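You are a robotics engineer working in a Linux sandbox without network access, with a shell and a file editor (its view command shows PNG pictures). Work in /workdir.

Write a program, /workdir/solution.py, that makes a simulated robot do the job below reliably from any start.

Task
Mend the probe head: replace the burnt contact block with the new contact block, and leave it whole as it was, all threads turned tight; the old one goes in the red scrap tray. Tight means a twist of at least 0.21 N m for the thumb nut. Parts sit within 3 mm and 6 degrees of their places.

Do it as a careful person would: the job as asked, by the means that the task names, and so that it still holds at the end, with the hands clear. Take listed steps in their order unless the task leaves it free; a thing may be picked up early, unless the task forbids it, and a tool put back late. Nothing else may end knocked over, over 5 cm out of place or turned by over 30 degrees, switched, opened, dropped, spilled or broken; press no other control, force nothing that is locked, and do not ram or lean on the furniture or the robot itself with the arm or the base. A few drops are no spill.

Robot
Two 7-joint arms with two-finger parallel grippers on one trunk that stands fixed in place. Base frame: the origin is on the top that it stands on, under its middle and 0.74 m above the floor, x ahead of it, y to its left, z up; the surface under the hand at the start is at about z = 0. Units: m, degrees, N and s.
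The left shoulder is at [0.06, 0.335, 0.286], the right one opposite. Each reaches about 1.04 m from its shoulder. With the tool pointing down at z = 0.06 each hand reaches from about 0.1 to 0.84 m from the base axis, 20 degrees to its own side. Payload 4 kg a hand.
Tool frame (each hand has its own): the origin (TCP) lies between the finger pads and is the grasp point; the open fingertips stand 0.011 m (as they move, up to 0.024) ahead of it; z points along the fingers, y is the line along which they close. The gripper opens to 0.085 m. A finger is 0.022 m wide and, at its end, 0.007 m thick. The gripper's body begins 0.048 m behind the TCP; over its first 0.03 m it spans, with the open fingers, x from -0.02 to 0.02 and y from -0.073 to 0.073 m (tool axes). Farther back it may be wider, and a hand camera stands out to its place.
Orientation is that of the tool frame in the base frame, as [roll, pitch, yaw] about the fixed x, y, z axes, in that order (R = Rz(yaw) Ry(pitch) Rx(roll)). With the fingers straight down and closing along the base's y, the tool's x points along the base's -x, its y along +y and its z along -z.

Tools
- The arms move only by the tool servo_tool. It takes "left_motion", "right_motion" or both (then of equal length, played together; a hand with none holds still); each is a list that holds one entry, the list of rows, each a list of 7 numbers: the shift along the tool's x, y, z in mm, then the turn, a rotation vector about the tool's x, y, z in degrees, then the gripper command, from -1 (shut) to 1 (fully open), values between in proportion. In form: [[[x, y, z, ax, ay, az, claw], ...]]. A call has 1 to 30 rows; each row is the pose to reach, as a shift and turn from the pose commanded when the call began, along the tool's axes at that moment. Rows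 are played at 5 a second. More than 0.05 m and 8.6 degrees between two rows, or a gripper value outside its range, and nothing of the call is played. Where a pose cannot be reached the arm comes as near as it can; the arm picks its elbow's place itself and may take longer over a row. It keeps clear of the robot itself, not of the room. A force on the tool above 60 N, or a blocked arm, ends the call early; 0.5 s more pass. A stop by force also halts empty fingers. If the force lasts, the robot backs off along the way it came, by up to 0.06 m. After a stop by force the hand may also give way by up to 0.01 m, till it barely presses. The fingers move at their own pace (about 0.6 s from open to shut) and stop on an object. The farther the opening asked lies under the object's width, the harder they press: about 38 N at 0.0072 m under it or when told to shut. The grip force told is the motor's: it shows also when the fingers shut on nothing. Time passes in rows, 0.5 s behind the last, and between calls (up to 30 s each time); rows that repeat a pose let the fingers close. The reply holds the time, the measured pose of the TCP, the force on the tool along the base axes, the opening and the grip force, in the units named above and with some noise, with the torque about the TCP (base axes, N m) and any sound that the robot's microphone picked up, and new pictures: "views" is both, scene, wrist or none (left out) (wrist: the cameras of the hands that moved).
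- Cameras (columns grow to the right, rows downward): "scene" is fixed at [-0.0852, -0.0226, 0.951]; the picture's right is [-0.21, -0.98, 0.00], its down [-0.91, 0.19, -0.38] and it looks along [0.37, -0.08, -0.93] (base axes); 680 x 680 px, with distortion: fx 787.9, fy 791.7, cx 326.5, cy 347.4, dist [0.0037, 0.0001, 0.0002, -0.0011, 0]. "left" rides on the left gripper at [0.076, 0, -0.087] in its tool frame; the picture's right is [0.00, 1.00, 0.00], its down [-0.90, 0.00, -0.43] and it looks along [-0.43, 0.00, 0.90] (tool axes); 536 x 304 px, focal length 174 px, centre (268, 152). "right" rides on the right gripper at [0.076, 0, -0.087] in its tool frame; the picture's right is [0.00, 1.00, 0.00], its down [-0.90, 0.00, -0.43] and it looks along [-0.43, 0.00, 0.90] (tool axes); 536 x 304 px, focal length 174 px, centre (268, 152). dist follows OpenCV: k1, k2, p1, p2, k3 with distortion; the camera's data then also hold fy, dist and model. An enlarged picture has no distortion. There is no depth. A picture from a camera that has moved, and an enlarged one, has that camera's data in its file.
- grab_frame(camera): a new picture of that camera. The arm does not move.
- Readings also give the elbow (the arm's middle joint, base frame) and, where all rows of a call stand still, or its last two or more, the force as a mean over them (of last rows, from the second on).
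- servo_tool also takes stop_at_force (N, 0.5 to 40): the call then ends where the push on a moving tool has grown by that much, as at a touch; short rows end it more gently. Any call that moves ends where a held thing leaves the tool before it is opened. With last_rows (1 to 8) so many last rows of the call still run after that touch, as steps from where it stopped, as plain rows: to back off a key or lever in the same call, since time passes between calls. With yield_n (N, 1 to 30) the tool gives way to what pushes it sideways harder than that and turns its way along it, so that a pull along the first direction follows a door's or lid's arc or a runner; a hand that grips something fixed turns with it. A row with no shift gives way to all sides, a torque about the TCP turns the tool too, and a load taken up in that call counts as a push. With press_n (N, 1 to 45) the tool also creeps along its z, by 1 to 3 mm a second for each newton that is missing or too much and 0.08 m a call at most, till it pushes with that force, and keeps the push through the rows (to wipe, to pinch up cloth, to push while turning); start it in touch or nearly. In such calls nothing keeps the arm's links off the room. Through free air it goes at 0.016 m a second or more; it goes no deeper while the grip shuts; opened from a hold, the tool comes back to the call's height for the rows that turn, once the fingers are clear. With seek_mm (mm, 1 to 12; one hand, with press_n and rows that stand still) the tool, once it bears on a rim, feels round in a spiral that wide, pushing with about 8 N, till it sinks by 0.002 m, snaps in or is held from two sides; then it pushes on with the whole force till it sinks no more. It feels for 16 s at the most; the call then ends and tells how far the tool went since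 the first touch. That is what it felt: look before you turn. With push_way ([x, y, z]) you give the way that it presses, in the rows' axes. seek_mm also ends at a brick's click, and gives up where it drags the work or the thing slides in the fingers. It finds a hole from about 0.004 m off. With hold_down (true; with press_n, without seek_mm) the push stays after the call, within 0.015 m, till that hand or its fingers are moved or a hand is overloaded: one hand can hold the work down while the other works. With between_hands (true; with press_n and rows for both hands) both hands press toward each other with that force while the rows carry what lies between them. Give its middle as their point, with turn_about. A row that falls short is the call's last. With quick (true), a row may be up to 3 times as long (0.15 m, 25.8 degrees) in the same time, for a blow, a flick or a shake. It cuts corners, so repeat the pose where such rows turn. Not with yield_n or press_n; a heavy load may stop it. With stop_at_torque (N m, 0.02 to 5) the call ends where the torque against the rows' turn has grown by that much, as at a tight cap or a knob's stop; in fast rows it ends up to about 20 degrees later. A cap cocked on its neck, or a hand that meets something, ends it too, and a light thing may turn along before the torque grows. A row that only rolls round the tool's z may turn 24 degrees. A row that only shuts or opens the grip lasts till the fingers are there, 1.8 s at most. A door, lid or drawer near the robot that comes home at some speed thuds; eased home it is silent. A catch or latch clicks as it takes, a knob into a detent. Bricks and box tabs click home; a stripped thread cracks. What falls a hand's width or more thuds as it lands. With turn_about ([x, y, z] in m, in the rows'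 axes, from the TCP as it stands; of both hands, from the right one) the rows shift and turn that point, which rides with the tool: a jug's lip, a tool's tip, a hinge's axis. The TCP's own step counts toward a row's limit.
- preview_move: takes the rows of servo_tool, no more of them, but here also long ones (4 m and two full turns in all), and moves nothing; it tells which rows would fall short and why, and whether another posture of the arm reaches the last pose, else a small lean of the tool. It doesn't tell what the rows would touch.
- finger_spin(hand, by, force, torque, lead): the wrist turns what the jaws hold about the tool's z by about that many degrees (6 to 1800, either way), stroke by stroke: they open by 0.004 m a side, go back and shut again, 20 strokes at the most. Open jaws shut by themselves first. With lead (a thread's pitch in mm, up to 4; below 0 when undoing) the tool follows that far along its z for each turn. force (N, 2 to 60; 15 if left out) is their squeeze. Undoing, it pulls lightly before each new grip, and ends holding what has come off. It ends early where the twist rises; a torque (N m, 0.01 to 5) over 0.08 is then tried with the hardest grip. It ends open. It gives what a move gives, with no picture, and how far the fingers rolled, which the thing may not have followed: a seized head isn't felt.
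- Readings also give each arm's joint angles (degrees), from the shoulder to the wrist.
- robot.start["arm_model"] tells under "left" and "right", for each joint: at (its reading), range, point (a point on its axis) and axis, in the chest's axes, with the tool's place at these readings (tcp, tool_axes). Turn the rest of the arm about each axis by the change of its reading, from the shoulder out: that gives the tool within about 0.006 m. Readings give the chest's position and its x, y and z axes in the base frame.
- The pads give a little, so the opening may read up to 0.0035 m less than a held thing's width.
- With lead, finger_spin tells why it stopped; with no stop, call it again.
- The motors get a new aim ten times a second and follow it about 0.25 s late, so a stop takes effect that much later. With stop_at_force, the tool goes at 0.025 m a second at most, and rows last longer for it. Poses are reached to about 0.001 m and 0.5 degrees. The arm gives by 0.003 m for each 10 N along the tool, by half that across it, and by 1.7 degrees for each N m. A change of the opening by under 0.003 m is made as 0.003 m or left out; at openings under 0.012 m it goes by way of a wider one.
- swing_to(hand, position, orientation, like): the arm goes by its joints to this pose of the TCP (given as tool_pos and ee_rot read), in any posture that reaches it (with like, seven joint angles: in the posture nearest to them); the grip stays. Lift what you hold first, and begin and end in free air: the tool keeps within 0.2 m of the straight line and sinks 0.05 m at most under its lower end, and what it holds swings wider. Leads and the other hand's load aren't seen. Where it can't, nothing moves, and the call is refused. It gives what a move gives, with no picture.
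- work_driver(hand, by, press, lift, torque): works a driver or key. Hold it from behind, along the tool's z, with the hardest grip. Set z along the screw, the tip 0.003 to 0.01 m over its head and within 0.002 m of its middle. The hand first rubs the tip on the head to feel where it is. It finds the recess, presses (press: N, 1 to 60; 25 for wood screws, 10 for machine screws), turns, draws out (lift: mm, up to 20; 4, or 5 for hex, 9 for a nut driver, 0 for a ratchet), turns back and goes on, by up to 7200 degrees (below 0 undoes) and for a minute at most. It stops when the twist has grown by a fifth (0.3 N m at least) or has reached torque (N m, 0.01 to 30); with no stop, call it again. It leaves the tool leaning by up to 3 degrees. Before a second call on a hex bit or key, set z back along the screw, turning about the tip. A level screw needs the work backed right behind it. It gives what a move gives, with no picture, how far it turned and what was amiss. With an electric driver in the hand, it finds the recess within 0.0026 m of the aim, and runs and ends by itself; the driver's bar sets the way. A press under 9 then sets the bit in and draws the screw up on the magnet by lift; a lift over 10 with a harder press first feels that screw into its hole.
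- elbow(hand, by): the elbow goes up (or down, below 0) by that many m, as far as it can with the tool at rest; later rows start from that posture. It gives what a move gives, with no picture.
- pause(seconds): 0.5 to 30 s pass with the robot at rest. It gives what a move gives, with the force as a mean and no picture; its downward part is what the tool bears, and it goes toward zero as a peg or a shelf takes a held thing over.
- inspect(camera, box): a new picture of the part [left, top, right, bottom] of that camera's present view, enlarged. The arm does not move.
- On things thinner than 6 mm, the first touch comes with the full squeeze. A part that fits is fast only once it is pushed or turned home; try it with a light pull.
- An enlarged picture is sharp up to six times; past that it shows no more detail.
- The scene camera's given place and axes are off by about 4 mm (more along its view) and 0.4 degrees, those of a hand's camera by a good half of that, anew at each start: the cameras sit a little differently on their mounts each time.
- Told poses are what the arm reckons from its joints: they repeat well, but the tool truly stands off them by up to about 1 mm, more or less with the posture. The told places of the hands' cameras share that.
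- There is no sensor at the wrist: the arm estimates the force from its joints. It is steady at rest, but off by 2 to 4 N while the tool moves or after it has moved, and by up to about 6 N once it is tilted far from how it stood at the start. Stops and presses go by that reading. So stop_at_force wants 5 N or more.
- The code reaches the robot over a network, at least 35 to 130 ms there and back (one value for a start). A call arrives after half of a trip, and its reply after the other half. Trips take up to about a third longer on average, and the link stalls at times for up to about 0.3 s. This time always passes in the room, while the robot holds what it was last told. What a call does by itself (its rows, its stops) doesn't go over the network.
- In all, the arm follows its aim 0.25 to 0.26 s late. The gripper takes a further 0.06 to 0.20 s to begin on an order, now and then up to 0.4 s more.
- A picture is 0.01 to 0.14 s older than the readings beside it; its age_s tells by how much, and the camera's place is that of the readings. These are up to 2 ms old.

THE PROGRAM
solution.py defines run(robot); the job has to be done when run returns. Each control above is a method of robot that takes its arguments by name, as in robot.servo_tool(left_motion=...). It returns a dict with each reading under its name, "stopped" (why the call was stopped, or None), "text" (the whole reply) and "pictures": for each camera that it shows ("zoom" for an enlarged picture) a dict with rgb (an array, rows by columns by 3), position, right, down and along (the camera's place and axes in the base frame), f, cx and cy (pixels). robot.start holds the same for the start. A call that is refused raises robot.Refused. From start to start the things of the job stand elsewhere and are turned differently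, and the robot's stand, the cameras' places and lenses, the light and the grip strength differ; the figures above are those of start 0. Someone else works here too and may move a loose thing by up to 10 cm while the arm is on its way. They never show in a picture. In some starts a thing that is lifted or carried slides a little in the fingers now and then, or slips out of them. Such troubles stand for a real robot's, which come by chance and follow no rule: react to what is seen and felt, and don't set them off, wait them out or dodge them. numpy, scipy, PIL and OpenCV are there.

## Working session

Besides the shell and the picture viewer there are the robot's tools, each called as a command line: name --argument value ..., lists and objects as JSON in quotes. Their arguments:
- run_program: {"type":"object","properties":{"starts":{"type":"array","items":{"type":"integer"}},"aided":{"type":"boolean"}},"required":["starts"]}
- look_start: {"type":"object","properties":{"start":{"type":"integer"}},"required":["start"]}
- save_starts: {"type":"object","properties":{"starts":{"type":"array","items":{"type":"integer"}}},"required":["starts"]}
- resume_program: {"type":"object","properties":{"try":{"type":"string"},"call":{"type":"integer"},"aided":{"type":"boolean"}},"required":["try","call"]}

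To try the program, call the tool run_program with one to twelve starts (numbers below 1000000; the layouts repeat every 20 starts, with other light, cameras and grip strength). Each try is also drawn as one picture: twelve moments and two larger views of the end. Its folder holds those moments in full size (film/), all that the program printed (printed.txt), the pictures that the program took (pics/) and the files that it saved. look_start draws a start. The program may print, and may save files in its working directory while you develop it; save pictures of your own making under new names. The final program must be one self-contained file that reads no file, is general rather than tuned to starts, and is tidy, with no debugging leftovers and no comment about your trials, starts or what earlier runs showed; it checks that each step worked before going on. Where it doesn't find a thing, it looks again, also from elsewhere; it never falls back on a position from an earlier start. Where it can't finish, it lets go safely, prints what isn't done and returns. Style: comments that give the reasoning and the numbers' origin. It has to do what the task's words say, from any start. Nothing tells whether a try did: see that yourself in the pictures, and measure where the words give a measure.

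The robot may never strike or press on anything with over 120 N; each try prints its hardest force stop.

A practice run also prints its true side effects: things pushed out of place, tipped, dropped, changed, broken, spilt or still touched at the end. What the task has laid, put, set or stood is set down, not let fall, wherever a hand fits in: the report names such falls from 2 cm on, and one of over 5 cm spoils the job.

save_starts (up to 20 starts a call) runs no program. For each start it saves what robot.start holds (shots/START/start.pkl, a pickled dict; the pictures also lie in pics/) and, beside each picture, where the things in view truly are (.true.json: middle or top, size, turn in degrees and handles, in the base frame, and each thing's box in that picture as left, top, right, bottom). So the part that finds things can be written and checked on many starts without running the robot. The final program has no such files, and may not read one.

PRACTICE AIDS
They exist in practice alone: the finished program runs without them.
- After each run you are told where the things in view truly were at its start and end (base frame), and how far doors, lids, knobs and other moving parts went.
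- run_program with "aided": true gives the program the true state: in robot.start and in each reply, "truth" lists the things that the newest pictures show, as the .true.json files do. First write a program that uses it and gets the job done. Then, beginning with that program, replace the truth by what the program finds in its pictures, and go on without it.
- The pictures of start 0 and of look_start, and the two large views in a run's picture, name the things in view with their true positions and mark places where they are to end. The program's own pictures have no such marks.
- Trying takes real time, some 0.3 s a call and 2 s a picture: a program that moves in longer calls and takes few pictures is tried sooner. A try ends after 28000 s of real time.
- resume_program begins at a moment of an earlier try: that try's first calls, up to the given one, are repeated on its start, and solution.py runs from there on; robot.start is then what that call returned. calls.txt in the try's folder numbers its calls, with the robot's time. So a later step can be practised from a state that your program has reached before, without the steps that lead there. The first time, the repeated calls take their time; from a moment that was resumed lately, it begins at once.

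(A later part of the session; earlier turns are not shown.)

run_program --starts '[2001,2005,2006,2007,2008,2009,2011,2013,2016,2017,2019,2020]'

```text
start 2001: the program ran to its end; ended at 1297 s after 785 calls; force stops 0; side effects: none; picture: runs/048_start2001/film.png
truly, at the start (base frame, m): new contact block middle [0.147, 0.005, 0.023], turned 145.0 degrees; clamp plate middle [0.256, 0.131, 0.039], turned -133.0 degrees; thumb nut middle [0.288, 0.167, 0.05], turned -133.0 degrees; thumb nut middle [0.224, 0.096, 0.05], turned -133.0 degrees; burnt contact block middle [0.256, 0.131, 0.04], turned -133.0 degrees; leaflet middle [0.498, 0.025, 0.133], turned -144.0 degrees; red scrap tray middle [0.176, -0.15, 0.015], turned -161.0 degrees
truly, at the end (base frame, m): new contact block middle [0.256, 0.131, 0.04], turned 47.0 degrees; clamp plate middle [0.255, 0.132, 0.039], turned -133.0 degrees; thumb nut middle [0.288, 0.167, 0.05], turned 104.0 degrees; thumb nut middle [0.224, 0.096, 0.05], turned 155.0 degrees; burnt contact block middle [0.176, -0.15, 0.021], turned -123.0 degrees; red scrap tray top [0.176, -0.15, 0.004], turned -161.0 degrees; red scrap tray middle [0.176, -0.15, 0.015], turned -161.0 degrees; leaflet middle [0.498, 0.025, 0.133], turned -144.0 degrees
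Done: find the probe head
Done: find the new block
Done: take off the first thumb nut
Done: take off the second thumb nut
  there is no room to lay the clamp plate down
  there is no room to lay the clamp plate down
  there is no room to lay the clamp plate down
  there is no room to lay the clamp plate down
  there is no room to lay the clamp plate down
  there is no room to lay the clamp plate down
  there is no room to lay the clamp plate down
  there is no room to lay the clamp plate down
Done: take off the clamp plate
Done: put the burnt block in the tray
Done: fit the new block
Done: fit the clamp plate
Done: screw on the first thumb nut
Done: screw on the second thumb nut
Done: turn both nuts tight
Done: check the result

start 2005: the program ran to its end; ended at 1223 s after 677 calls; force stops 0; side effects: none; picture: runs/048_start2005/film.png
truly, at the start (base frame, m): new contact block middle [0.219, -0.007, 0.017], turned 112.0 degrees; clamp plate middle [0.349, 0.056, 0.039], turned -100.0 degrees; thumb nut middle [0.357, 0.104, 0.05], turned -100.0 degrees; thumb nut middle [0.341, 0.009, 0.05], turned -100.0 degrees; burnt contact block middle [0.349, 0.056, 0.04], turned -100.0 degrees; red scrap tray top [0.44, -0.291, 0.004], turned -69.0 degrees; leaflet middle [0.59, 0.127, 0.133], turned -83.0 degrees; red scrap tray middle [0.44, -0.291, 0.015], turned -69.0 degrees
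truly, at the end (base frame, m): new contact block middle [0.349, 0.056, 0.04], turned 80.0 degrees; clamp plate middle [0.348, 0.056, 0.039], turned -100.0 degrees; thumb nut middle [0.357, 0.104, 0.05], turned 64.0 degrees; thumb nut middle [0.341, 0.009, 0.05], turned -147.0 degrees; burnt contact block middle [0.44, -0.29, 0.021], turned -173.0 degrees; red scrap tray top [0.44, -0.291, 0.004], turned -69.0 degrees; red scrap tray middle [0.44, -0.291, 0.015], turned -69.0 degrees
Done: find the probe head
Done: find the new block
Done: take off the first thumb nut
Done: take off the second thumb nut
Done: take off the clamp plate
Done: put the burnt block in the tray
Done: fit the new block
Done: fit the clamp plate
Done: screw on the first thumb nut
Done: screw on the second thumb nut
Done: turn both nuts tight
Done: check the result

start 2006: the program ran to its end; ended at 1301 s after 756 calls; force stops 0; side effects: none; picture: runs/048_start2006/film.png
truly, at the start (base frame, m): new contact block middle [0.26, -0.115, 0.023], turned -73.0 degrees; clamp plate middle [0.28, 0.146, 0.039], turned -87.0 degrees; thumb nut middle [0.278, 0.194, 0.05], turned -87.0 degrees; thumb nut middle [0.283, 0.098, 0.05], turned -87.0 degrees; burnt contact block middle [0.28, 0.146, 0.04], turned -87.0 degrees; red scrap tray top [0.492, -0.157, 0.004], turned -68.0 degrees; leaflet middle [0.465, 0.227, 0.133], turned -93.0 degrees; red scrap tray middle [0.492, -0.157, 0.015], turned -68.0 degrees
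truly, at the end (base frame, m): new contact block middle [0.28, 0.146, 0.04], turned -87.0 degrees; clamp plate middle [0.281, 0.146, 0.039], turned -87.0 degrees; thumb nut middle [0.278, 0.194, 0.05], turned -148.0 degrees; thumb nut middle [0.283, 0.098, 0.05], turned -78.0 degrees; burnt contact block middle [0.492, -0.157, 0.021], turned -157.0 degrees; red scrap tray top [0.492, -0.157, 0.004], turned -68.0 degrees; red scrap tray middle [0.492, -0.157, 0.015], turned -68.0 degrees; leaflet middle [0.465, 0.227, 0.133], turned -93.0 degrees
Done: find the probe head
Done: find the new block
Done: take off the first thumb nut
Done: take off the second thumb nut
Done: take off the clamp plate
Done: put the burnt block in the tray
  the new block sits askew in the fingers
  the new block does not go home
Done: fit the new block
Done: fit the clamp plate
Done: screw on the first thumb nut
Done: screw on the second thumb nut
Done: turn both nuts tight
Done: check the result

start 2007: the program ran to its end; ended at 1192 s after 714 calls; force stops 0; side effects: none; picture: runs/048_start2007/film.png
truly, at the start (base frame, m): new contact block middle [0.194, -0.056, 0.017], turned -171.0 degrees; clamp plate middle [0.256, 0.185, 0.039], turned -78.0 degrees; thumb nut middle [0.247, 0.232, 0.05], turned -78.0 degrees; thumb nut middle [0.266, 0.138, 0.05], turned -78.0 degrees; burnt contact block middle [0.256, 0.185, 0.04], turned -78.0 degrees; red scrap tray top [0.339, -0.178, 0.004], turned -53.0 degrees; red scrap tray middle [0.339, -0.178, 0.015], turned -53.0 degrees; leaflet middle [0.474, 0.269, 0.133], turned -67.0 degrees
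truly, at the end (base frame, m): new contact block middle [0.257, 0.186, 0.04], turned -78.0 degrees; clamp plate middle [0.257, 0.186, 0.039], turned -79.0 degrees; thumb nut middle [0.247, 0.232, 0.05], turned -27.0 degrees; thumb nut middle [0.266, 0.138, 0.05], turned 151.0 degrees; burnt contact block middle [0.338, -0.178, 0.021], turned -150.0 degrees; red scrap tray top [0.339, -0.178, 0.004], turned -53.0 degrees; red scrap tray middle [0.339, -0.178, 0.015], turned -53.0 degrees
Done: find the probe head
Done: find the new block
Done: take off the first thumb nut
Done: take off the second thumb nut
Done: take off the clamp plate
Done: put the burnt block in the tray
Done: fit the new block
Done: fit the clamp plate
  the jaws missed the first thumb nut
Done: screw on the first thumb nut
Done: screw on the second thumb nut
Done: turn both nuts tight
Done: check the result

start 2008: the program ran to its end; ended at 1172 s after 673 calls; force stops 0; side effects: none; picture: runs/048_start2008/film.png
truly, at the start (base frame, m): new contact block middle [0.354, 0.203, 0.017], turned 43.0 degrees; clamp plate middle [0.447, 0.076, 0.039], turned -167.0 degrees; thumb nut middle [0.494, 0.087, 0.05], turned -167.0 degrees; thumb nut middle [0.4, 0.065, 0.05], turned -167.0 degrees; burnt contact block middle [0.447, 0.076, 0.04], turned -167.0 degrees; red scrap tray top [0.237, -0.184, 0.004], turned 160.0 degrees; leaflet middle [0.6, -0.19, 0.133], turned -170.0 degrees; red scrap tray middle [0.237, -0.184, 0.015], turned 160.0 degrees
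truly, at the end (base frame, m): new contact block middle [0.447, 0.076, 0.04], turned 13.0 degrees; clamp plate middle [0.448, 0.077, 0.039], turned -167.0 degrees; thumb nut middle [0.494, 0.087, 0.05], turned 65.0 degrees; thumb nut middle [0.4, 0.065, 0.05], turned 118.0 degrees; burnt contact block middle [0.238, -0.184, 0.021], turned 110.0 degrees; red scrap tray top [0.237, -0.184, 0.004], turned 160.0 degrees; red scrap tray middle [0.237, -0.184, 0.015], turned 160.0 degrees; leaflet middle [0.6, -0.19, 0.133], turned -170.0 degrees
Done: find the probe head
Done: find the new block
Done: take off the first thumb nut
Done: take off the second thumb nut
Done: take off the clamp plate
Done: put the burnt block in the tray
Done: fit the new block
Done: fit the clamp plate
Done: screw on the first thumb nut
Done: screw on the second thumb nut
Done: turn both nuts tight
Done: check the result

start 2009: the program ran to its end; ended at 1180 s after 659 calls; force stops 0; side effects: none; picture: runs/048_start2009/film.png
truly, at the start (base frame, m): new contact block middle [0.188, -0.11, 0.017], turned -19.0 degrees; clamp plate middle [0.237, 0.203, 0.039], turned -75.0 degrees; thumb nut middle [0.224, 0.249, 0.05], turned -75.0 degrees; thumb nut middle [0.249, 0.156, 0.05], turned -75.0 degrees; burnt contact block middle [0.237, 0.203, 0.04], turned -75.0 degrees; red scrap tray top [0.462, -0.069, 0.004], turned -103.0 degrees; leaflet middle [0.473, 0.354, 0.133], turned -79.0 degrees; red scrap tray middle [0.462, -0.069, 0.015], turned -103.0 degrees
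truly, at the end (base frame, m): new contact block middle [0.236, 0.203, 0.04], turned 105.0 degrees; clamp plate middle [0.236, 0.203, 0.039], turned -75.0 degrees; thumb nut middle [0.224, 0.249, 0.05], turned -66.0 degrees; thumb nut middle [0.249, 0.156, 0.05], turned -101.0 degrees; burnt contact block middle [0.463, -0.068, 0.021], turned -146.0 degrees; red scrap tray top [0.462, -0.069, 0.004], turned -103.0 degrees; red scrap tray middle [0.462, -0.069, 0.015], turned -103.0 degrees
Done: find the probe head
Done: find the new block
Done: take off the first thumb nut
Done: take off the second thumb nut
Done: take off the clamp plate
Done: put the burnt block in the tray
Done: fit the new block
Done: fit the clamp plate
Done: screw on the first thumb nut
Done: screw on the second thumb nut
Done: turn both nuts tight
Done: check the result

start 2011: the program ran to its end; ended at 1182 s after 683 calls; force stops 0; side effects: none; picture: runs/048_start2011/film.png
truly, at the start (base frame, m): new contact block middle [0.107, 0.159, 0.017], turned 172.0 degrees; clamp plate middle [0.362, 0.124, 0.039], turned -150.0 degrees; thumb nut middle [0.404, 0.148, 0.05], turned -150.0 degrees; thumb nut middle [0.321, 0.1, 0.05], turned -150.0 degrees; burnt contact block middle [0.362, 0.124, 0.04], turned -150.0 degrees; red scrap tray top [0.172, -0.13, 0.004], turned 171.0 degrees; leaflet middle [0.545, -0.056, 0.133], turned -165.0 degrees; red scrap tray middle [0.172, -0.13, 0.015], turned 171.0 degrees
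truly, at the end (base frame, m): new contact block middle [0.362, 0.124, 0.04], turned 30.0 degrees; clamp plate middle [0.362, 0.125, 0.039], turned -150.0 degrees; thumb nut middle [0.404, 0.148, 0.05], turned 23.0 degrees; thumb nut middle [0.321, 0.1, 0.05], turned 152.0 degrees; burnt contact block middle [0.171, -0.132, 0.021], turned -118.0 degrees; red scrap tray top [0.172, -0.13, 0.004], turned 171.0 degrees; red scrap tray middle [0.172, -0.13, 0.015], turned 171.0 degrees; leaflet middle [0.545, -0.056, 0.133], turned -165.0 degrees
Done: find the probe head
Done: find the new block
Done: take off the first thumb nut
Done: take off the second thumb nut
Done: take off the clamp plate
Done: put the burnt block in the tray
Done: fit the new block
Done: fit the clamp plate
Done: screw on the first thumb nut
Done: screw on the second thumb nut
Done: turn both nuts tight
Done: check the result

start 2013: the program ran to its end; ended at 1206 s after 720 calls; force stops 0; side effects: none; picture: runs/048_start2013/film.png
truly, at the start (base frame, m): new contact block middle [0.151, -0.218, 0.017], turned 91.0 degrees; clamp plate middle [0.311, 0.024, 0.039], turned -103.0 degrees; thumb nut middle [0.322, 0.071, 0.05], turned -103.0 degrees; thumb nut middle [0.3, -0.023, 0.05], turned -103.0 degrees; burnt contact block middle [0.311, 0.024, 0.04], turned -103.0 degrees; red scrap tray top [0.358, -0.305, 0.004], turned -103.0 degrees; red scrap tray middle [0.358, -0.305, 0.015], turned -103.0 degrees; leaflet middle [0.601, -0.106, 0.133], turned -107.0 degrees
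truly, at the end (base frame, m): new contact block middle [0.311, 0.024, 0.04], turned 76.0 degrees; clamp plate middle [0.31, 0.025, 0.039], turned -104.0 degrees; thumb nut middle [0.322, 0.071, 0.05], turned 95.0 degrees; thumb nut middle [0.3, -0.023, 0.05], turned -139.0 degrees; burnt contact block middle [0.364, -0.281, 0.021], turned -64.0 degrees; red scrap tray top [0.358, -0.305, 0.004], turned -103.0 degrees; red scrap tray middle [0.358, -0.305, 0.015], turned -103.0 degrees; leaflet middle [0.601, -0.106, 0.133], turned -107.0 degrees
Done: find the probe head
Done: find the new block
Done: take off the first thumb nut
Done: take off the second thumb nut
Done: take off the clamp plate
Done: put the burnt block in the tray
  the new block has been moved
Done: fit the new block
Done: fit the clamp plate
Done: screw on the first thumb nut
Done: screw on the second thumb nut
Done: turn both nuts tight
Done: check the result

start 2016: the program ran to its end; ended at 1170 s after 669 calls; force stops 0; side effects: none; picture: runs/048_start2016/film.png
truly, at the start (base frame, m): new contact block middle [0.307, 0.078, 0.023], turned -166.0 degrees; clamp plate middle [0.437, 0.182, 0.039], turned -146.0 degrees; thumb nut middle [0.477, 0.209, 0.05], turned -146.0 degrees; thumb nut middle [0.397, 0.155, 0.05], turned -146.0 degrees; burnt contact block middle [0.437, 0.182, 0.04], turned -146.0 degrees; red scrap tray top [0.255, -0.117, 0.004], turned -158.0 degrees; red scrap tray middle [0.255, -0.117, 0.015], turned -158.0 degrees; leaflet middle [0.597, 0.044, 0.133], turned -139.0 degrees
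truly, at the end (base frame, m): new contact block middle [0.437, 0.182, 0.04], turned -146.0 degrees; clamp plate middle [0.437, 0.183, 0.039], turned -146.0 degrees; thumb nut middle [0.477, 0.209, 0.05], turned 111.0 degrees; thumb nut middle [0.397, 0.155, 0.05], turned 135.0 degrees; burnt contact block middle [0.254, -0.117, 0.021], turned 113.0 degrees; red scrap tray top [0.255, -0.117, 0.004], turned -158.0 degrees; red scrap tray middle [0.255, -0.117, 0.015], turned -158.0 degrees; leaflet middle [0.597, 0.044, 0.133], turned -139.0 degrees
Done: find the probe head
Done: find the new block
Done: take off the first thumb nut
Done: take off the second thumb nut
Done: take off the clamp plate
Done: put the burnt block in the tray
Done: fit the new block
  stopped in row 6 (left hand): the held thing left the tool; the commanded pose is now the measured one
Done: fit the clamp plate
Done: screw on the first thumb nut
Done: screw on the second thumb nut
Done: turn both nuts tight
Done: check the result

start 2017: the program ran to its end; ended at 1159 s after 670 calls; force stops 0; side effects: none; picture: runs/048_start2017/film.png
truly, at the start (base frame, m): new contact block middle [0.57, -0.108, 0.023], turned 28.0 degrees; clamp plate middle [0.365, -0.051, 0.039], turned -11.0 degrees; thumb nut middle [0.318, -0.042, 0.05], turned -11.0 degrees; thumb nut middle [0.412, -0.06, 0.05], turned -11.0 degrees; burnt contact block middle [0.365, -0.051, 0.04], turned -11.0 degrees; red scrap tray top [0.705, 0.064, 0.004], turned -40.0 degrees; leaflet middle [0.371, 0.169, 0.133], turned -27.0 degrees; red scrap tray middle [0.705, 0.064, 0.015], turned -40.0 degrees
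truly, at the end (base frame, m): new contact block middle [0.365, -0.051, 0.04], turned -11.0 degrees; clamp plate middle [0.365, -0.051, 0.039], turned -11.0 degrees; thumb nut middle [0.318, -0.042, 0.05], turned -152.0 degrees; thumb nut middle [0.412, -0.06, 0.05], turned -53.0 degrees; burnt contact block middle [0.697, 0.054, 0.021], turned -24.0 degrees; red scrap tray top [0.705, 0.064, 0.004], turned -40.0 degrees; red scrap tray middle [0.705, 0.064, 0.015], turned -40.0 degrees; leaflet middle [0.371, 0.169, 0.133], turned -27.0 degrees
Done: find the probe head
Done: find the new block
Done: take off the first thumb nut
Done: take off the second thumb nut
Done: take off the clamp plate
Done: put the burnt block in the tray
Done: fit the new block
Done: fit the clamp plate
Done: screw on the first thumb nut
  the jaws missed the second thumb nut
Done: screw on the second thumb nut
Done: turn both nuts tight
Done: check the result

start 2019: the program ran to its end; ended at 1192 s after 668 calls; force stops 0; side effects: none; picture: runs/048_start2019/film.png
truly, at the start (base frame, m): new contact block middle [0.162, 0.163, 0.017], turned 122.0 degrees; clamp plate middle [0.263, 0.203, 0.039], turned -83.0 degrees; thumb nut middle [0.257, 0.25, 0.05], turned -83.0 degrees; thumb nut middle [0.268, 0.155, 0.05], turned -83.0 degrees; burnt contact block middle [0.263, 0.203, 0.04], turned -83.0 degrees; red scrap tray top [0.46, -0.086, 0.004], turned -99.0 degrees; leaflet middle [0.449, 0.315, 0.133], turned -78.0 degrees; red scrap tray middle [0.46, -0.086, 0.015], turned -99.0 degrees
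truly, at the end (base frame, m): new contact block middle [0.263, 0.202, 0.04], turned 97.0 degrees; clamp plate middle [0.263, 0.203, 0.039], turned -83.0 degrees; thumb nut middle [0.257, 0.25, 0.05], turned -145.0 degrees; thumb nut middle [0.268, 0.155, 0.05], turned -43.0 degrees; burnt contact block middle [0.461, -0.085, 0.021], turned -148.0 degrees; red scrap tray top [0.46, -0.086, 0.004], turned -99.0 degrees; red scrap tray middle [0.46, -0.086, 0.015], turned -99.0 degrees
Done: find the probe head
Done: find the new block
Done: take off the first thumb nut
Done: take off the second thumb nut
Done: take off the clamp plate
Done: put the burnt block in the tray
Done: fit the new block
Done: fit the clamp plate
Done: screw on the first thumb nut
Done: screw on the second thumb nut
Done: turn both nuts tight
Done: check the result

start 2020: the program ran to its end; ended at 1225 s after 717 calls; force stops 0; side effects: none; picture: runs/048_start2020/film.png
truly, at the start (base frame, m): new contact block middle [0.157, -0.273, 0.017], turned -51.0 degrees; clamp plate middle [0.29, 0.033, 0.039], turned -101.0 degrees; thumb nut middle [0.299, 0.081, 0.05], turned -101.0 degrees; thumb nut middle [0.281, -0.014, 0.05], turned -101.0 degrees; burnt contact block middle [0.29, 0.033, 0.04], turned -101.0 degrees; red scrap tray top [0.341, -0.28, 0.004], turned -93.0 degrees; leaflet middle [0.596, -0.071, 0.133], turned -99.0 degrees; red scrap tray middle [0.341, -0.28, 0.015], turned -93.0 degrees
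truly, at the end (base frame, m): new contact block middle [0.29, 0.033, 0.04], turned -101.0 degrees; clamp plate middle [0.289, 0.033, 0.039], turned -101.0 degrees; thumb nut middle [0.299, 0.081, 0.05], turned 60.0 degrees; thumb nut middle [0.281, -0.014, 0.05], turned 60.0 degrees; burnt contact block middle [0.342, -0.28, 0.021], turned -66.0 degrees; red scrap tray top [0.341, -0.28, 0.004], turned -93.0 degrees; red scrap tray middle [0.341, -0.28, 0.015], turned -93.0 degrees; leaflet middle [0.596, -0.071, 0.133], turned -99.0 degrees
Done: find the probe head
Done: find the new block
Done: take off the first thumb nut
Done: take off the second thumb nut
Done: take off the clamp plate
Done: put the burnt block in the tray
Done: fit the new block
Done: fit the clamp plate
Done: screw on the first thumb nut
Done: screw on the second thumb nut
Done: turn both nuts tight
Done: check the result
```

```bash
cd /workdir && ls && ls dev && wc -l solution.py && ls -d runs/* 2>/dev/null | tail -15; cat dev/mk.sh; cat dev/mt.py
```

```text
__pycache__
dev
ds
mont.py
pics
runs
shots
solution.py
start0
at.py
col.py
col2.py
conv.py
dbg.py
dsl.py
e1.py
e10.py
e11.py
e12.py
e2.py
e3.py
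e4.py
e5.py
e6.py
e7.py
e8.py
e9.py
ed.py
ex1.py
fl.py
inj.py
lg.sh
lib0.py
lib1.py
mk.sh
mt.py
p1.py
p1_v1.py
p1_v2.py
p1_v3.py
p1_v4.py
p1_v5.py
p2.py
p2_v1.py
p2_v2.py
p2_v3.py
p2_v4.py
p2_v5.py
res.py
rs.py
t1.py
t10.py
t11.py
t12.py
t13.py
t14.py
t15.py
t16.py
t17.py
t18.py
t19.py
t2.py
t20.py
t21.py
t22.py
t23.py
t24.py
t25.py
t26.py
t27.py
t28.py
t29.py
t3.py
t30.py
t31.py
t32.py
t33.py
t34.py
t35.py
t36.py
t37.py
t4.py
t5.py
t6.py
t7.py
t8.py
t9.py
v0.py
1482 solution.py
runs/047_start1017
runs/047_start1018
runs/047_start1031
runs/048_start2001
runs/048_start2005
runs/048_start2006
runs/048_start2007
runs/048_start2008
runs/048_start2009
runs/048_start2011
runs/048_start2013
runs/048_start2016
runs/048_start2017
runs/048_start2019
runs/048_start2020
#!/bin/bash
# mk.sh [final|inject-file]
cd /workdir/dev
if [ "$1" = final ]; then cat p1.py p2.py > ../solution.py
elif [ -n "$1" ]; then (cat p1.py p2.py; sed "/^#INJECT/r $1" dbg.py) > ../solution.py
else cat p1.py p2.py dbg.py > ../solution.py; fi
python -m py_compile ../solution.py && wc -l ../solution.py
import sys,re,glob,cv2,numpy as np
# mt.py run cols width t0 t1 [t0 t1 ...]: hand-camera pictures with their times
run,cols,w=sys.argv[1],int(sys.argv[2]),int(sys.argv[3]); R=np.reshape(np.float64(sys.argv[4:]),(-1,2))
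C=[l.split() for l in open(f'/workdir/runs/{run}/calls.txt') if re.match(r'\d+ ',l)]
T=[(float(c[1]),c[0]) for c in C if c[3] in('grab_frame','inspect')]
F=sorted((f for f in glob.glob(f'/workdir/runs/{run}/pics/*.png') if '/000_' not in f),key=lambda f:int(f.split('/')[-1].split('_')[0]))
ims=[]
for f,(t,k) in zip(F,T):
    if 'scene' in f or not any(a<=t<=b for a,b in R): continue
    im=cv2.resize(cv2.imread(f),(w,w*304//536),interpolation=cv2.INTER_AREA); cv2.putText(im,'%d #%s'%(t,k),(2,12),0,.45,(0,255,255),1); ims.append(im)
print(len(ims)); ims=ims[:60]; ims+=[ims[0]*0]*(-len(ims)%cols)
cv2.imwrite('/tmp/a.png',np.vstack([np.hstack(ims[i:i+cols]) for i in range(0,len(ims),cols)]))
```

```bash
cd /workdir && cat dev/p2.py
```

```text
# ---------------------------------------------------------------- the arms

WRIST = (0, 0, -0.31)  # in the tool frame, from the arm's model
WIDE = 0.085    # the jaws' full opening
TOUCH = 7       # N; the told force is off by up to 4 N in motion
STROKE = 240    # degrees; half of it to either side keeps the wrist well off its stops at 175
CLEAR = 0.07    # what is carried stays this high: the head, the tallest thing, reaches 0.058
HIGH = 0.42     # a hand this high turns freely over the leaflet, which reaches 0.265


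class OutOfReach(Trouble):
    """This hand cannot see or get at a thing; the other one may."""


def down(point, yaw, tilt=0.0):
    """The tool pointing down, with its camera toward the bearing yaw and raised by tilt."""
    return level(point, yaw) @ pose(turn=(180, 0, 0)) @ pose(turn=(0, tilt, 0))


def fingertip(gap):
    """How far (mm) the tips stand ahead of the TCP: an arc through the told 11 and 24 mm."""
    return np.sqrt(57 ** 2 - (gap / MM / 2 - 6.3) ** 2) - 33


def finger_solids(gap):
    """What the pads and their links hide from the hand's camera, in the tool frame."""
    side, tip = gap / MM / 2, fingertip(gap)
    pad = [rect(23, 9, tip, side + 4), rect(23, 9, tip - 38, side + 4)]
    links = [rect(28, 12, tip - 20, side + 11), rect(40, 60, -60, side / 2 + 40)]
    return [np.vstack(solid) * [1, mirror, 1] for solid in (pad, links) for mirror in (1, -1)]


def hand_balls(gap):
    """The hand as balls (x, y, z, radius) in the tool frame."""
    side, tip = gap / MM / 2, fingertip(gap)
    pad = [(x, side + 3.5, tip - z, 3.5) for x in (-7.5, 0, 7.5) for z in (3.5, 10.5, 17.5)]
    link = np.linspace((side + 10, tip - 30, 10), (side / 2 + 38, -62, 15), 5)
    finger = np.array(pad + [(x, *ball) for x in (-6, 6) for ball in link])
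    body = [(0, 0, -95, 40), (0, 0, -130, 42)] + [(0, 0, z, 46) for z in range(-170, -330, -40)]
    fittings = [(81, 0, -96, 23), (60, 25, -165, 27), (60, -25, -165, 27), (-36, 0, -105, 24)]
    return np.vstack([finger, finger * [1, -1, 1, 1], body, fittings]) * MM


class Arm:
    """One arm's readings and motions.

    Its twist is the tool's yaw counted from the line shoulder-tool, which is
    about the angle of the last joint.
    """

    def __init__(self, robot, side):
        self.robot, self.side = robot, side
        self.camera = Camera(robot, side)
        model = robot.start["arm_model"][side]
        self.shoulder = np.add(robot.start["chest position"], model["point"][1])
        self.shoulder_sense, self.wrist_sense = (np.sign(model["axis"][k][2]) for k in (0, 6))
        self.read(robot.start)
        self.aim, self.claw = self.pose, 1.0
        self.mount = inv(self.pose) @ self.camera.first.pose

    def read(self, reply):
        def told(key):
            return reply[f"{self.side}_{key}"]

        turn = Rotation.from_euler("xyz", told("ee_rot"), degrees=True).as_rotvec(degrees=True)
        self.pose = pose(told("tool_pos"), turn)
        self.gap, self.joints = told("finger_gap"), told("joint angles")
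        self.lift, self.torque = told("contact_force")[2], told("moment")[2]

    def azimuth(self, point):
        return bearing(point - self.shoulder)

    def twist(self, T):
        return wrap(bearing((T[0, 0] - T[1, 1], T[1, 0] + T[0, 1])) - self.azimuth(T[:3, 3]))

    def down(self, point, twist=0.0, tilt=0.0):
        return down(point, self.azimuth(point) + twist, tilt)

    def spans(self, T):
        """A quick test of reach: the wrist gets 0.243 to 0.725 from the shoulder."""
        reach = norm(apply(T, WRIST) - self.shoulder)
        return 0.27 < reach < 0.71 and abs(self.twist(T)) < 140

    def way(self, targets, step=0.03):
        """Poses a row apart through the targets, never twisting through the wrist's stops."""
        joint = self.wrist_sense * self.joints[6]
        twist = joint + wrap(self.twist(self.aim) - joint)
        limit, states = max(150, abs(twist) + 5), []
        for T in (self.aim, *targets):
            twist += wrap(self.twist(T) - twist)
            twist = wrap(twist) if abs(twist) > limit else twist
            yaw = self.azimuth(T[:3, 3]) + twist
            states.append(np.r_[T[:3, 3], yaw, turn_of(T @ inv(down((0, 0, 0), yaw)))])
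        rows = []
        for a, b in zip(states, states[1:]):
            turn = abs(b[3] - a[3]) + norm(b[4:] - a[4:])  # a row may turn by 8.6 degrees
            count = int(np.ceil(max(norm(b[:3] - a[:3]) / step, turn / 8.4) - 1e-6))
            rows += list(np.linspace(a, b, count + 1)[1:])
        return [pose(s[:3], s[4:]) @ down((0, 0, 0), s[3]) for s in rows + states[-1:]]

    def motion(self, poses, claw):
        rows, last = [], np.zeros(3)
        for T in poses:
            step = inv(self.aim) @ T
            turn = turn_of(step)
            last = turn * (1 - 360 / norm(turn)) if norm(turn - last) > 180 else turn
            rows.append(np.r_[step[:3, 3] / MM, last, claw].tolist())
        return {f"{self.side}_motion": [rows]}

    def can_reach(self, route, last, gap):
        """Whether the arm gets to the route's end, and on to the last pose, clear of the robot."""
        poses = self.way(route)
        poses = poses[::-(len(poses) // 12 + 1)][::-1] + [last]
        text = self.robot.preview_move(**self.motion(poses, 2 * gap / WIDE - 1))["text"]
        short = re.search(r"row (\d+, )*(\d+)", text)  # the rows that would fall short
        return not short or int(short[2]) < len(poses) - 1

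    def play(self, targets, step=0.03, **stops):
        """Move through the targets; returns why the arm stopped early, if it did."""
        poses = self.way(targets, step)
        for first in range(0, len(poses), 30):
            rows = poses[first:first + 30]
            reply = self.robot.servo_tool(**self.motion(rows, self.claw), **stops)
            self.read(reply)
            self.aim = self.pose if reply["stopped"] else rows[-1]
            if reply["stopped"]:
                return reply["stopped"]
        return None

    def go(self, *targets, step=0.03):
        """Move through free air, as near to the last target as the arm gets."""
        for _ in range(2):
            stopped = self.play(targets, step)
            if stopped:
                raise Trouble(stopped)
            miss = inv(self.aim) @ self.pose
            if norm(miss[:3, 3]) < 0.002 and norm(turn_of(miss)) < 1.5:
                # About half of a miss recurs, so the next move makes up for that half.
                self.aim = self.aim @ pose(miss[:3, 3] / 2, turn_of(miss) / 2)
                return
            self.aim, targets = self.pose, targets[-1:]

    def raised(self, T, z):
        """T raised to the height z; above 0.15 m, only as far as the elbow stays bent."""
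        wrist = apply(T, WRIST) - self.shoulder
        ceiling = T[2, 3] - wrist[2] + np.sqrt(max(0.68 ** 2 - wrist[:2] @ wrist[:2], 0))
        return shifted(T, max(min(z, max(ceiling, 0.15)) - T[2, 3], 0) * UP)

    def rise(self, z):
        if self.aim[2, 3] < z - MM:
            self.go(self.raised(self.aim, z))

    def raise_elbow(self):
        if abs(self.joints[2]) > 30:  # the upper arm's roll is 0 with the elbow on top
            self.read(self.robot.elbow(hand=self.side, by=0.3))

    def contorted(self):
        """Whether the elbow hangs low, or the shoulder or the wrist is half a turn round.

        Then joints' stops lie amid the work, and the arm gives way with its elbow.
        """
        return abs(self.joints[2]) > 70 or (self.joints[5] < 0 and abs(self.joints[4]) > 70)

    def unwind(self):
        """High up and at easy reach, swing into the plain posture with the elbow on top."""
        self.rise(HIGH)
        azimuth = self.azimuth(self.pose[:3, 3])
        point = apply(level(self.shoulder * [1, 1, 0], azimuth), (0.44, 0, HIGH))
        like = [float(self.shoulder_sense * azimuth), 18, 0, 65, 0, 97, 0]
        try:
            self.read(self.robot.swing_to(hand=self.side, position=point.tolist(),
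                                          orientation=[180, 0, float(azimuth)], like=like))
            self.aim = self.pose
        except self.robot.Refused as refusal:
            print(f"  the {self.side} arm keeps its posture: {refusal}")

    def jaws(self, gap):
        claw = min(2 * gap / WIDE - 1, 1.0)
        if claw != self.claw:
            self.claw = claw
            self.play([])

    def look(self, points=None):
        """A picture, enlarged to these points if there are any, with the fingers masked."""
        view = self.camera.whole() if points is None else self.camera.enlarged(
            self.camera.first.pixels(apply(inv(self.pose @ self.mount), points)))
        view.hidden = view.cover([apply(self.pose, solid) for solid in finger_solids(self.gap)])
        return view


# ---------------------------------------------------------------- finding and handling parts

# hold: the part's pose in the tool frame.  tilt: the tool's, when it lays the part down.
# square: the grip is straight and central, so the part can be put in place with it.
Grasp = namedtuple("Grasp", "hold width tilt square")


class Part:
    def __init__(self, name, shape):
        self.name, self.shape = name, shape
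        self.pose = None    # where it was last seen or let go
        self.home = None    # its place on the head


class Handler:
    """Finds the parts, and picks up, carries and sets down one at a time."""

    def __init__(self, robot):
        self.hand, self.other = Arm(robot, "left"), Arm(robot, "right")
        self.main = self.hand           # the arm that works on the head
        self.scene = Camera(robot, "scene")
        self.nuts = [Part("first thumb nut", NUT), Part("second thumb nut", NUT)]
        self.plate, self.tray = Part("clamp plate", PLATE), Part("scrap tray", TRAY)
        self.burnt, self.new = Part("burnt block", BURNT_BLOCK), Part("new block", NEW_BLOCK)
        self.parts = [*self.nuts, self.plate, self.burnt, self.new]
        self.head = None
        self.held = self.grasp = None   # the part last gripped, and how it is held if it still is
        self.troubles = Trouble, robot.Refused
        self.tried = []                 # tool poses of the earlier picks in this move of a part
        views = [self.scene.first, self.hand.camera.first, self.other.camera.first]
        self.bench = Bench(views)
        for part in (self.plate, self.new, self.tray):
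            part.pose = next(iter(self.bench.candidates(views, part.shape)), None)

    # -------- getting about

    def leaflet(self, margin=0.012):
        """Its card and its prop as obstacles; their place is known to about 0.01 m."""
        card = self.bench.leaflet @ pose(turn=(60, 0, 0))
        return [box(card, rect(420, 306, 0, y=153), margin),
                box(self.bench.leaflet, LEAFLET[4:], margin)]

    def obstacles(self, but=None, leaflet_margin=0.012):
        bench = box(pose((0, 0, -2)), np.zeros((1, 3)), 2)
        boxes = [bench, *self.leaflet(leaflet_margin)]
        if self.head is not None:  # board, base, pocket and studs
            for length, width, z, x in ((191, 101, 8, 0), (143, 61, 24, 0), (56, 36, 28, 0),
                                        (10, 10, 51, STUD), (10, 10, 51, -STUD)):
                corners = np.vstack([rect(length, width, 0), rect(length, width, z)])
                boxes.append(box(self.head @ pose((x, 0, 0)), corners))
        if self.tray.pose is not None:
            for yaw, length, y in ((0, 140, 50), (180, 140, 50), (90, 110, 65), (270, 110, 65)):
                wall = np.vstack([rect(length, 10, -15, y), rect(length, 10, 15, y)])
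                boxes.append(box(self.tray.pose @ level((0, 0, 0), yaw), wall))
        return boxes + [box(part.pose, solid) for part in self.parts for solid in part.shape.solids
                        if part is not but and part.pose is not None]

    @staticmethod
    def room(boxes, T, gap):
        """The least distance between the boxes and the hand at T."""
        balls = hand_balls(gap)
        return (clearance(boxes, apply(T, balls[:, :3])) - balls[:, 3]).min()

    def from_other_hand(self, points):
        """How far the arm, reaching out to these points, stays from the other arm's hand."""
        arm = np.linspace(self.hand.shoulder[:2], points[..., :2], 8)
        return norm(arm - self.other.pose[:2, 3], axis=-1).min(0)

    def crowding(self, points):
        """By how much a hand at these points lacks room to turn; its camera sweeps 0.105 m."""
        flat = points[..., :2]
        inside = -outside(self.bench.border, flat.reshape(-1, 2)).reshape(flat.shape[:-1])
        spare = [clearance(self.leaflet(), points + 0.09 * UP) - 0.115,
                 inside - 0.13,                                         # walls may stand there
                 norm(flat, axis=-1) - 0.16,                            # the trunk
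                 norm(flat - self.other.shoulder[:2], axis=-1) - 0.18,
                 self.from_other_hand(points) - 0.18,
                 norm(flat - self.hand.shoulder[:2], axis=-1) - 0.3,    # its own reach
                 0.68 - norm(flat - self.hand.shoulder[:2], axis=-1)]
        return -np.clip(spare, None, 0).sum(0)

    def route(self, target):
        """Up, across and down to the target, by the best bend round what stands tall."""
        z = max(self.hand.aim[2, 3], target[2, 3])
        up, over = (self.hand.raised(T, z) for T in (self.hand.aim, target))
        a, b = up[:3, 3], over[:3, 3]
        bends = (a + b) / 2 + np.mgrid[-10:11, -10:11, 0:1].reshape(3, -1).T * 0.03
        # Each centimetre of room that is lacking adds the way's length once more.
        cost = sum(norm(bends - end, axis=1) ** 1.01
                   * (1 + 100 * self.crowding(np.linspace(end, bends, 12)).mean(0))
                   for end in (a, b))
        turning = self.hand.way([up, over], step=9)
        bend = turning[(len(turning) - 1) // 2].copy()
        bend[:3, 3] = bends[cost.argmin()]
        return [up, bend, over, target]

    def travel(self, target):
        """Follow the route, watching the posture; closely so while a tilted hand straightens."""
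        poses = self.hand.way(self.route(target))
        leg = 4 if tilt_of(self.hand.aim) < 170 else len(poses)
        for first in range(0, len(poses), leg):
            self.hand.go(*poses[first:first + leg])
            self.hand.raise_elbow()
            if self.hand.contorted():
                self.hand.unwind()
                self.hand.go(*self.route(target))
                return

    def wrist_off_walls(self, T):
        """A tilted hand must not lean out over the bench's edge, where a wall may stand."""
        tool, wrist = outside(self.bench.border, apply(T, [(0, 0, 0), WRIST])[:, :2])
        return wrist < max(-0.08, tool + 0.01)

    def feasible(self, first, last, gap, boxes, margin):
        """Whether the hand can travel to the first pose and go straight on to the last."""
        between = [shifted(first, by) for by in np.linspace(0, last[:3, 3] - first[:3, 3], 8)]
< truncated lines 309-638 >
...is None else abs(norm(part.pose[:2, 3] - arm.shoulder[:2]) - 0.48)
                   for part in (self.plate, self.new, self.tray)]
            return max(off[0], 0.14), max(off[0] + 0.08, *off[1:])

        self.other, self.hand = sorted((self.hand, self.other), key=strain)
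        self.main = self.other

    def steps(self):
        first, second = self.nuts
        return [("find the probe head", self.find_head),
                ("find the new block", lambda: self.find(self.new)),
                ("take off the first thumb nut", lambda: self.lay_aside(first)),
                ("take off the second thumb nut", lambda: self.lay_aside(second)),
                ("take off the clamp plate", lambda: self.lay_aside(self.plate)),
                ("put the burnt block in the tray", self.scrap),
                ("fit the new block", lambda: self.mount(self.new)),
                ("fit the clamp plate", self.clamp),
                ("screw on the first thumb nut", lambda: self.mount(first)),
                ("screw on the second thumb nut", lambda: self.mount(second)),
                ("turn both nuts tight", self.tighten),
                ("check the result", self.check)]

    # -------- the head

    def find_head(self):
        """The head is the blue plate with two nuts on it, at the studs' distance and height."""
        for arm in (self.hand, self.other):
            arm.rise(HIGH)
        self.use(self.main)
        for guess in self.guesses(self.plate):
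            guess = level((*guess[:2, 3], NUT_HOME), bearing(guess[:, 0]))
            a, b = (self.identify(nut, guess @ pose((x, 0, 0)))
                    for nut, x in zip(self.nuts, (-STUD, STUD)))
            if a is not None and b is not None and abs(apart(a, b) - 2 * STUD) < 0.006:
                self.place_head(level((a + b)[:3, 3] * [0.5, 0.5, 0], bearing((b - a)[:, 3])))
                if any(self.calibrate(turn) for turn in (0, 15, -15)):
                    return
                raise Trouble("the views of the probe head do not agree")
        raise Trouble("the probe head is nowhere to be seen")

    def place_head(self, head):
        self.head = head
        homes = [(-STUD, NUT_HOME), (STUD, NUT_HOME), (0, PLATE_HOME), (0, BLOCK_HOME)]
        for part, (x, z) in zip(self.parts, homes):
            part.pose = part.home = head @ pose((x, 0, z))
        self.new.home = self.burnt.home

    def calibrate(self, turn):
        """Tell the head's place from the camera's mounting error, which turns with the wrist.

        Returns whether the views agree: to 0.3 mm, where 0.1 is usual.
        """
        seen = []
        for x, z, twist in ((0, 0.2, 0), (0, 0.11, 120), (STUD, 0.1, 60), (-STUD, 0.1, 20),
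                            (STUD, 0.1, -20), (-STUD, 0.1, -60), (0, 0.11, -120)):
            over = self.hand.down(apply(self.head, (x, 0, z)), twist + turn)
            self.travel(over @ pose((-0.015, 0, 0)))
            for nut in self.nuts:
                sighting = self.close_up(nut, nut.home, 0.02)
                starts = [nut.home @ level(up * MM * UP, yaw)
                          for up in (0, 7, -7) for yaw in (0, 15)]
                agreement, T = fit([sighting], starts, (10, 10, 10, 0.1, 0.1, 30))
                if agreement > 0.65:  # the middle of its top face is what a view fixes best
                    top = (0, 0, NUT.half[2])
                    seen.append((sighting.view.pose, apply(inv(self.head) @ nut.home, top),
                                 apply(inv(sighting.view.pose) @ T, top)))
        if len(seen) < 6:
            return False

        def head(x):
            return self.head @ level((x[0] * MM, x[1] * MM, 0), x[2])

        def misfit(x):  # a view tells the direction about three times as well as the distance
            rows = []
            for camera, point, found in seen:
                due = apply(inv(camera @ nudge(x[3:])) @ head(x), point)
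                rows += [*(due[:2] - found[:2] * due[2] / found[2]), 0.3 * (due[2] - found[2])]
            return np.array(rows) / MM

        # The views fix all but the camera's turn, which is told to within 0.4 degrees.
        x = solve(misfit, (30,) * 6 + (0.4,) * 3, (5, 2.5, 1.2, 0.6))
        if np.median(abs(misfit(x))) > 0.3:
            return False
        self.hand.camera.error = nudge(x[3:])
        self.place_head(head(x))
        return True

    # -------- the threads

    def grip_nut(self, nut, twist):
        """Wind the open hand back, see how high the nut stands on its stud, and grip it."""
        def at_nut():
            return self.hand.down(np.r_[nut.home[:2, 3], nut.pose[2, 3] + 0.018], twist)

        self.hand.jaws(0.04)
        if apart(self.hand.pose, at_nut()) > 0.015:
            self.travel(shifted(at_nut(), 0.03 * UP))
        else:
            self.hand.go(at_nut())
        rough = level((*nut.home[:2, 3], nut.pose[2, 3]))
        nut.pose = self.measure(nut, rough, (0.5, 0.5, 5, 0.3, 0.3, 30))
        self.close_on(nut, at_nut(), NUT_GRASP.width)

    def turn_nut(self, nut, by, **stops):
        """Turn the gripped nut about its stud, following the thread; above 0 undoes it."""
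        start = inv(nut.home) @ self.hand.aim
        angles = np.linspace(0, by, int(np.ceil(abs(by) / 8.3)) + 1)[1:]
        return self.hand.play([nut.home @ level((0, 0, a * LEAD), a) @ start for a in angles],
                              **stops)

    def comes_away(self):
        """Try a pull of 3 mm: on a nut that holds, the arm gives instead, with 10 N."""
        before, aim = self.hand.pose[2, 3], self.hand.aim
        self.hand.play([shifted(aim, (before + 0.003 - aim[2, 3]) * UP)], 0.0015)
        if self.hand.pose[2, 3] - before > 0.002 and self.hand.lift > -4:
            return True
        self.hand.play([aim])
        return False

    def unscrew(self, nut):
        for _ in range(18):  # the thread is 6.5 turns long: ten strokes
            self.grip_nut(nut, -STROKE / 2)
            self.turn_nut(nut, STROKE)
            if nut.pose[2, 3] > NUT_ON_TIP - 0.003 and self.comes_away():
                self.grasp = NUT_GRASP
                return
        raise Trouble(f"the {nut.name} does not come off")

    def screw_on(self, nut):
        """Start the held nut on its thread, and run it down till the last turn or so."""
        for _ in range(3):
            self.seat(nut, 0.004, 0.0025, STROKE / 2)
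            self.turn_nut(nut, -STROKE, stop_at_torque=0.4)
            self.check_hold(nut)
            if not self.comes_away():
                break
            self.lift(nut)
        else:
            raise Trouble(f"the {nut.name} does not take the thread")
        nut.pose, self.grasp = self.hand.pose @ self.grasp.hold, None
        for _ in range(12):
            self.grip_nut(nut, STROKE / 2)
            self.turn_nut(nut, -STROKE, stop_at_torque=0.4)
            if nut.pose[2, 3] - STROKE * LEAD < NUT_HOME + 0.0013:
                self.free_hand()
                return
        raise Trouble(f"the {nut.name} does not run down")

    def try_twist(self, nut):
        """Turn the nut on in short steps, for a stroke at most; True if it was tight already.

        At about 0.5 N m, over twice the twist asked, the nut's corners force the jaws
        apart.  That shows surely in the opening, whereas the told torque wanders by 0.1.
        """
        self.grip_nut(nut, STROKE / 2)
        gaps, torques = [self.hand.gap], [self.hand.torque]
        for _ in range(STROKE // 8):
            self.turn_nut(nut, -8)
            gaps.append(self.hand.gap)
            torques.append(self.hand.torque)
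            if gaps[-1] - min(gaps) > 0.001 and np.ptp(torques) > 0.3:
                break
        self.free_hand()
        return len(gaps) <= 9  # the jaws meet a corner within 60 degrees

    def tighten(self):
        """Tighten the nuts by turns, since each eases the other, till neither goes on."""
        firm = 0
        for nut in self.nuts[::-1] * 10:
            try:
                firm = firm + 1 if self.try_twist(nut) else 0
            except self.troubles as trouble:
                print(f"  {trouble}")
                self.free_hand()
                firm = 0
            if firm == 2:
                return
        raise Trouble("the nuts do not come tight")

    # -------- moving the parts

    def seat(self, part, lead_in, tolerance, twist=0):
        """Lower the held part onto its place, which it meets lead_in before it is home.

        The part is measured in the fingers on the way down, as it may have slid.  If
        it bears on a rim all the same, a millimetre to each side is tried.
        """
        home = part.home if part.shape is not NUT else level((*part.home[:2, 3], NUT_ON_TIP))

        def tool(aside=(0, 0)):
            alike = [home @ level((*aside, 0), yaw) @ inv(self.grasp.hold)
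                     for yaw in range(0, 360, part.shape.period)]
            return min(alike, key=lambda T: abs(self.hand.twist(T) - twist))

        def measure_hold():
            T = self.measure(part, self.hand.pose @ self.grasp.hold, (1.5, 1.5, 5, 1.5, 1.5, 10))
            hold = inv(self.hand.pose) @ T
            if tilt_of(hold) < 165:
                raise Trouble(f"the {part.name} sits askew in the fingers")
            self.grasp = self.grasp._replace(hold=hold)

        self.travel(self.carried(part, tool()))
        measure_hold()
        for aside in MM * np.array([(0, 0), (0, 0), (1, 0), (-1, 0), (0, 1), (0, -1)]):
            self.hand.go(shifted(tool(aside), (lead_in + 0.008) * UP), step=0.01)
            measure_hold()
            self.hand.go(shifted(tool(aside), (lead_in + 0.004) * UP))
            if self.touch_down(part, tool(aside)) < tolerance:
                return
        raise Trouble(f"the {part.name} does not go home")

    def move(self, part, arrived, deliver, any_hand=True):
        """Look, pick and deliver until the part is seen to have arrived."""
        arm, self.tried = self.main, []
        for _ in range(16):  # one fall may take five picks to mend
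            try:
                self.free_hand()
                self.use(arm)
                self.hand.jaws(WIDE)
                self.locate(part)
                if arrived():
                    return
                if part.shape is NUT and norm((part.pose - part.home)[:2, 3]) < 0.003:
                    self.unscrew(part)
                else:
                    self.pick(part)
                self.lift(part)
                if self.grasp.square and (any_hand or self.hand is self.main):
                    deliver()
                else:
                    self.lay_down(part)
                    arm = self.main
            except self.troubles as trouble:
                print(f"  {trouble}")
                if isinstance(trouble, OutOfReach):
                    arm = self.other
        raise Trouble(f"sixteen attempts at the {part.name} have failed")

    def find(self, part):
        self.move(part, lambda: True, None)

    def in_tray(self, part):
        return self.tray.pose is not None and (
            abs(inv(self.tray.pose) @ part.pose)[:3, 3] < (0.062, 0.047, 0.018)).all()

    def lay_aside(self, part):
        def arrived():
            return tilt_of(part.pose) < 1 and part.shape.foot(part.pose) < MM

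        self.move(part, arrived, lambda: self.lay_down(part))

    def scrap(self):
        block, tray = self.burnt, self.tray

        def place():
            boxes, gap = self.obstacles(but=block), self.grasp.width + 0.012
            for tilt, x, y, twist in product((0, 10, -10), (0, 0.025, -0.025), (0, 0.012, -0.012),
                                             (0, 45, -45, 90)):
                spot = np.r_[apply(tray.pose, (x, y, 0))[:2], 0.004]  # the tray's floor
                T = self.hand.down(spot, twist, tilt)
                T = shifted(T, (spot[2] - block.shape.foot(T @ self.grasp.hold)) * UP)
                if self.feasible(self.carried(block, T), T, gap, boxes, 0.005):
                    return T
            raise OutOfReach(f"the {self.hand.side} hand cannot reach into the tray")

        def deliver():
            for _ in range(3):
                T = place()
                self.travel(self.carried(block, T))
                if self.still_there(tray):
                    return self.set_down(block, T)
                self.locate(tray)
            raise Trouble("the tray does not stay in its place")

        self.find(tray)
        self.move(block, lambda: self.in_tray(block), deliver)

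    def mount(self, part):
        def arrived():  # inside the 3 mm and 6 degrees allowed, even before it is clamped
            off = inv(part.home) @ part.pose
            askew = 0 if part.shape is NUT else abs(wrap(bearing(off[:, 0]), 180))
            return (norm(off[:2, 3]) < 0.002 and abs(off[2, 3]) < 0.0028
                    and max(tilt_of(off), askew) < 4)

        def deliver():
            if part.shape is NUT:
                return self.screw_on(part)
            # The plate meets the block's pins 21 mm up, the block its guides 4 mm up.
            self.seat(part, *((0.021, 0.006) if part is self.plate else (0.005, 0.003)))
            return self.let_go(part)

        self.move(part, arrived, deliver, any_hand=False)

    def clamp(self):
        """Fit the plate.  It also rests on the bare studs, so the block must show in it."""
        top = apply(self.new.home, np.vstack([rect(x, 10, 11.5) for x in range(3, 31, 3)]))
        for _ in range(2):
            try:
                self.mount(self.plate)
                view = self.hand.look(apply(self.plate.home, PLATE.corners))
                if view.shows(view.mask("cream"), top).mean() > 0.3:
                    return
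            except self.troubles as trouble:
                print(f"  {trouble}")
            self.lay_aside(self.plate)
            self.mount(self.new)
        raise Trouble("the clamp plate does not go on over the new block")

    def check(self):
        """Tight nuts stand as low as at first only if nothing is caught under the plate."""
        for nut in self.nuts:
            self.find(nut)
            if apart(nut.pose, nut.home) > 0.002:
                raise Trouble(f"the {nut.name} is not home")
        self.scrap()

    def withdraw(self):
        try:
            self.free_hand()
            self.hand.rise(0.15)
        except self.troubles as trouble:
            print(f"The {self.hand.side} hand could not draw clear: {trouble}")


def run(robot):
    job, steps = None, [("look at the bench", None)]
    try:
        job = Job(robot)
        steps = job.steps()
        while steps:
            steps[0][1]()
            print(f"Done: {steps.pop(0)[0]}")
    except (Trouble, robot.Refused) as trouble:
        print(f"Stopped: {trouble}.  Not done: {'; '.join(name for name, _ in steps)}.")
    if job is not None:
        job.withdraw()
```

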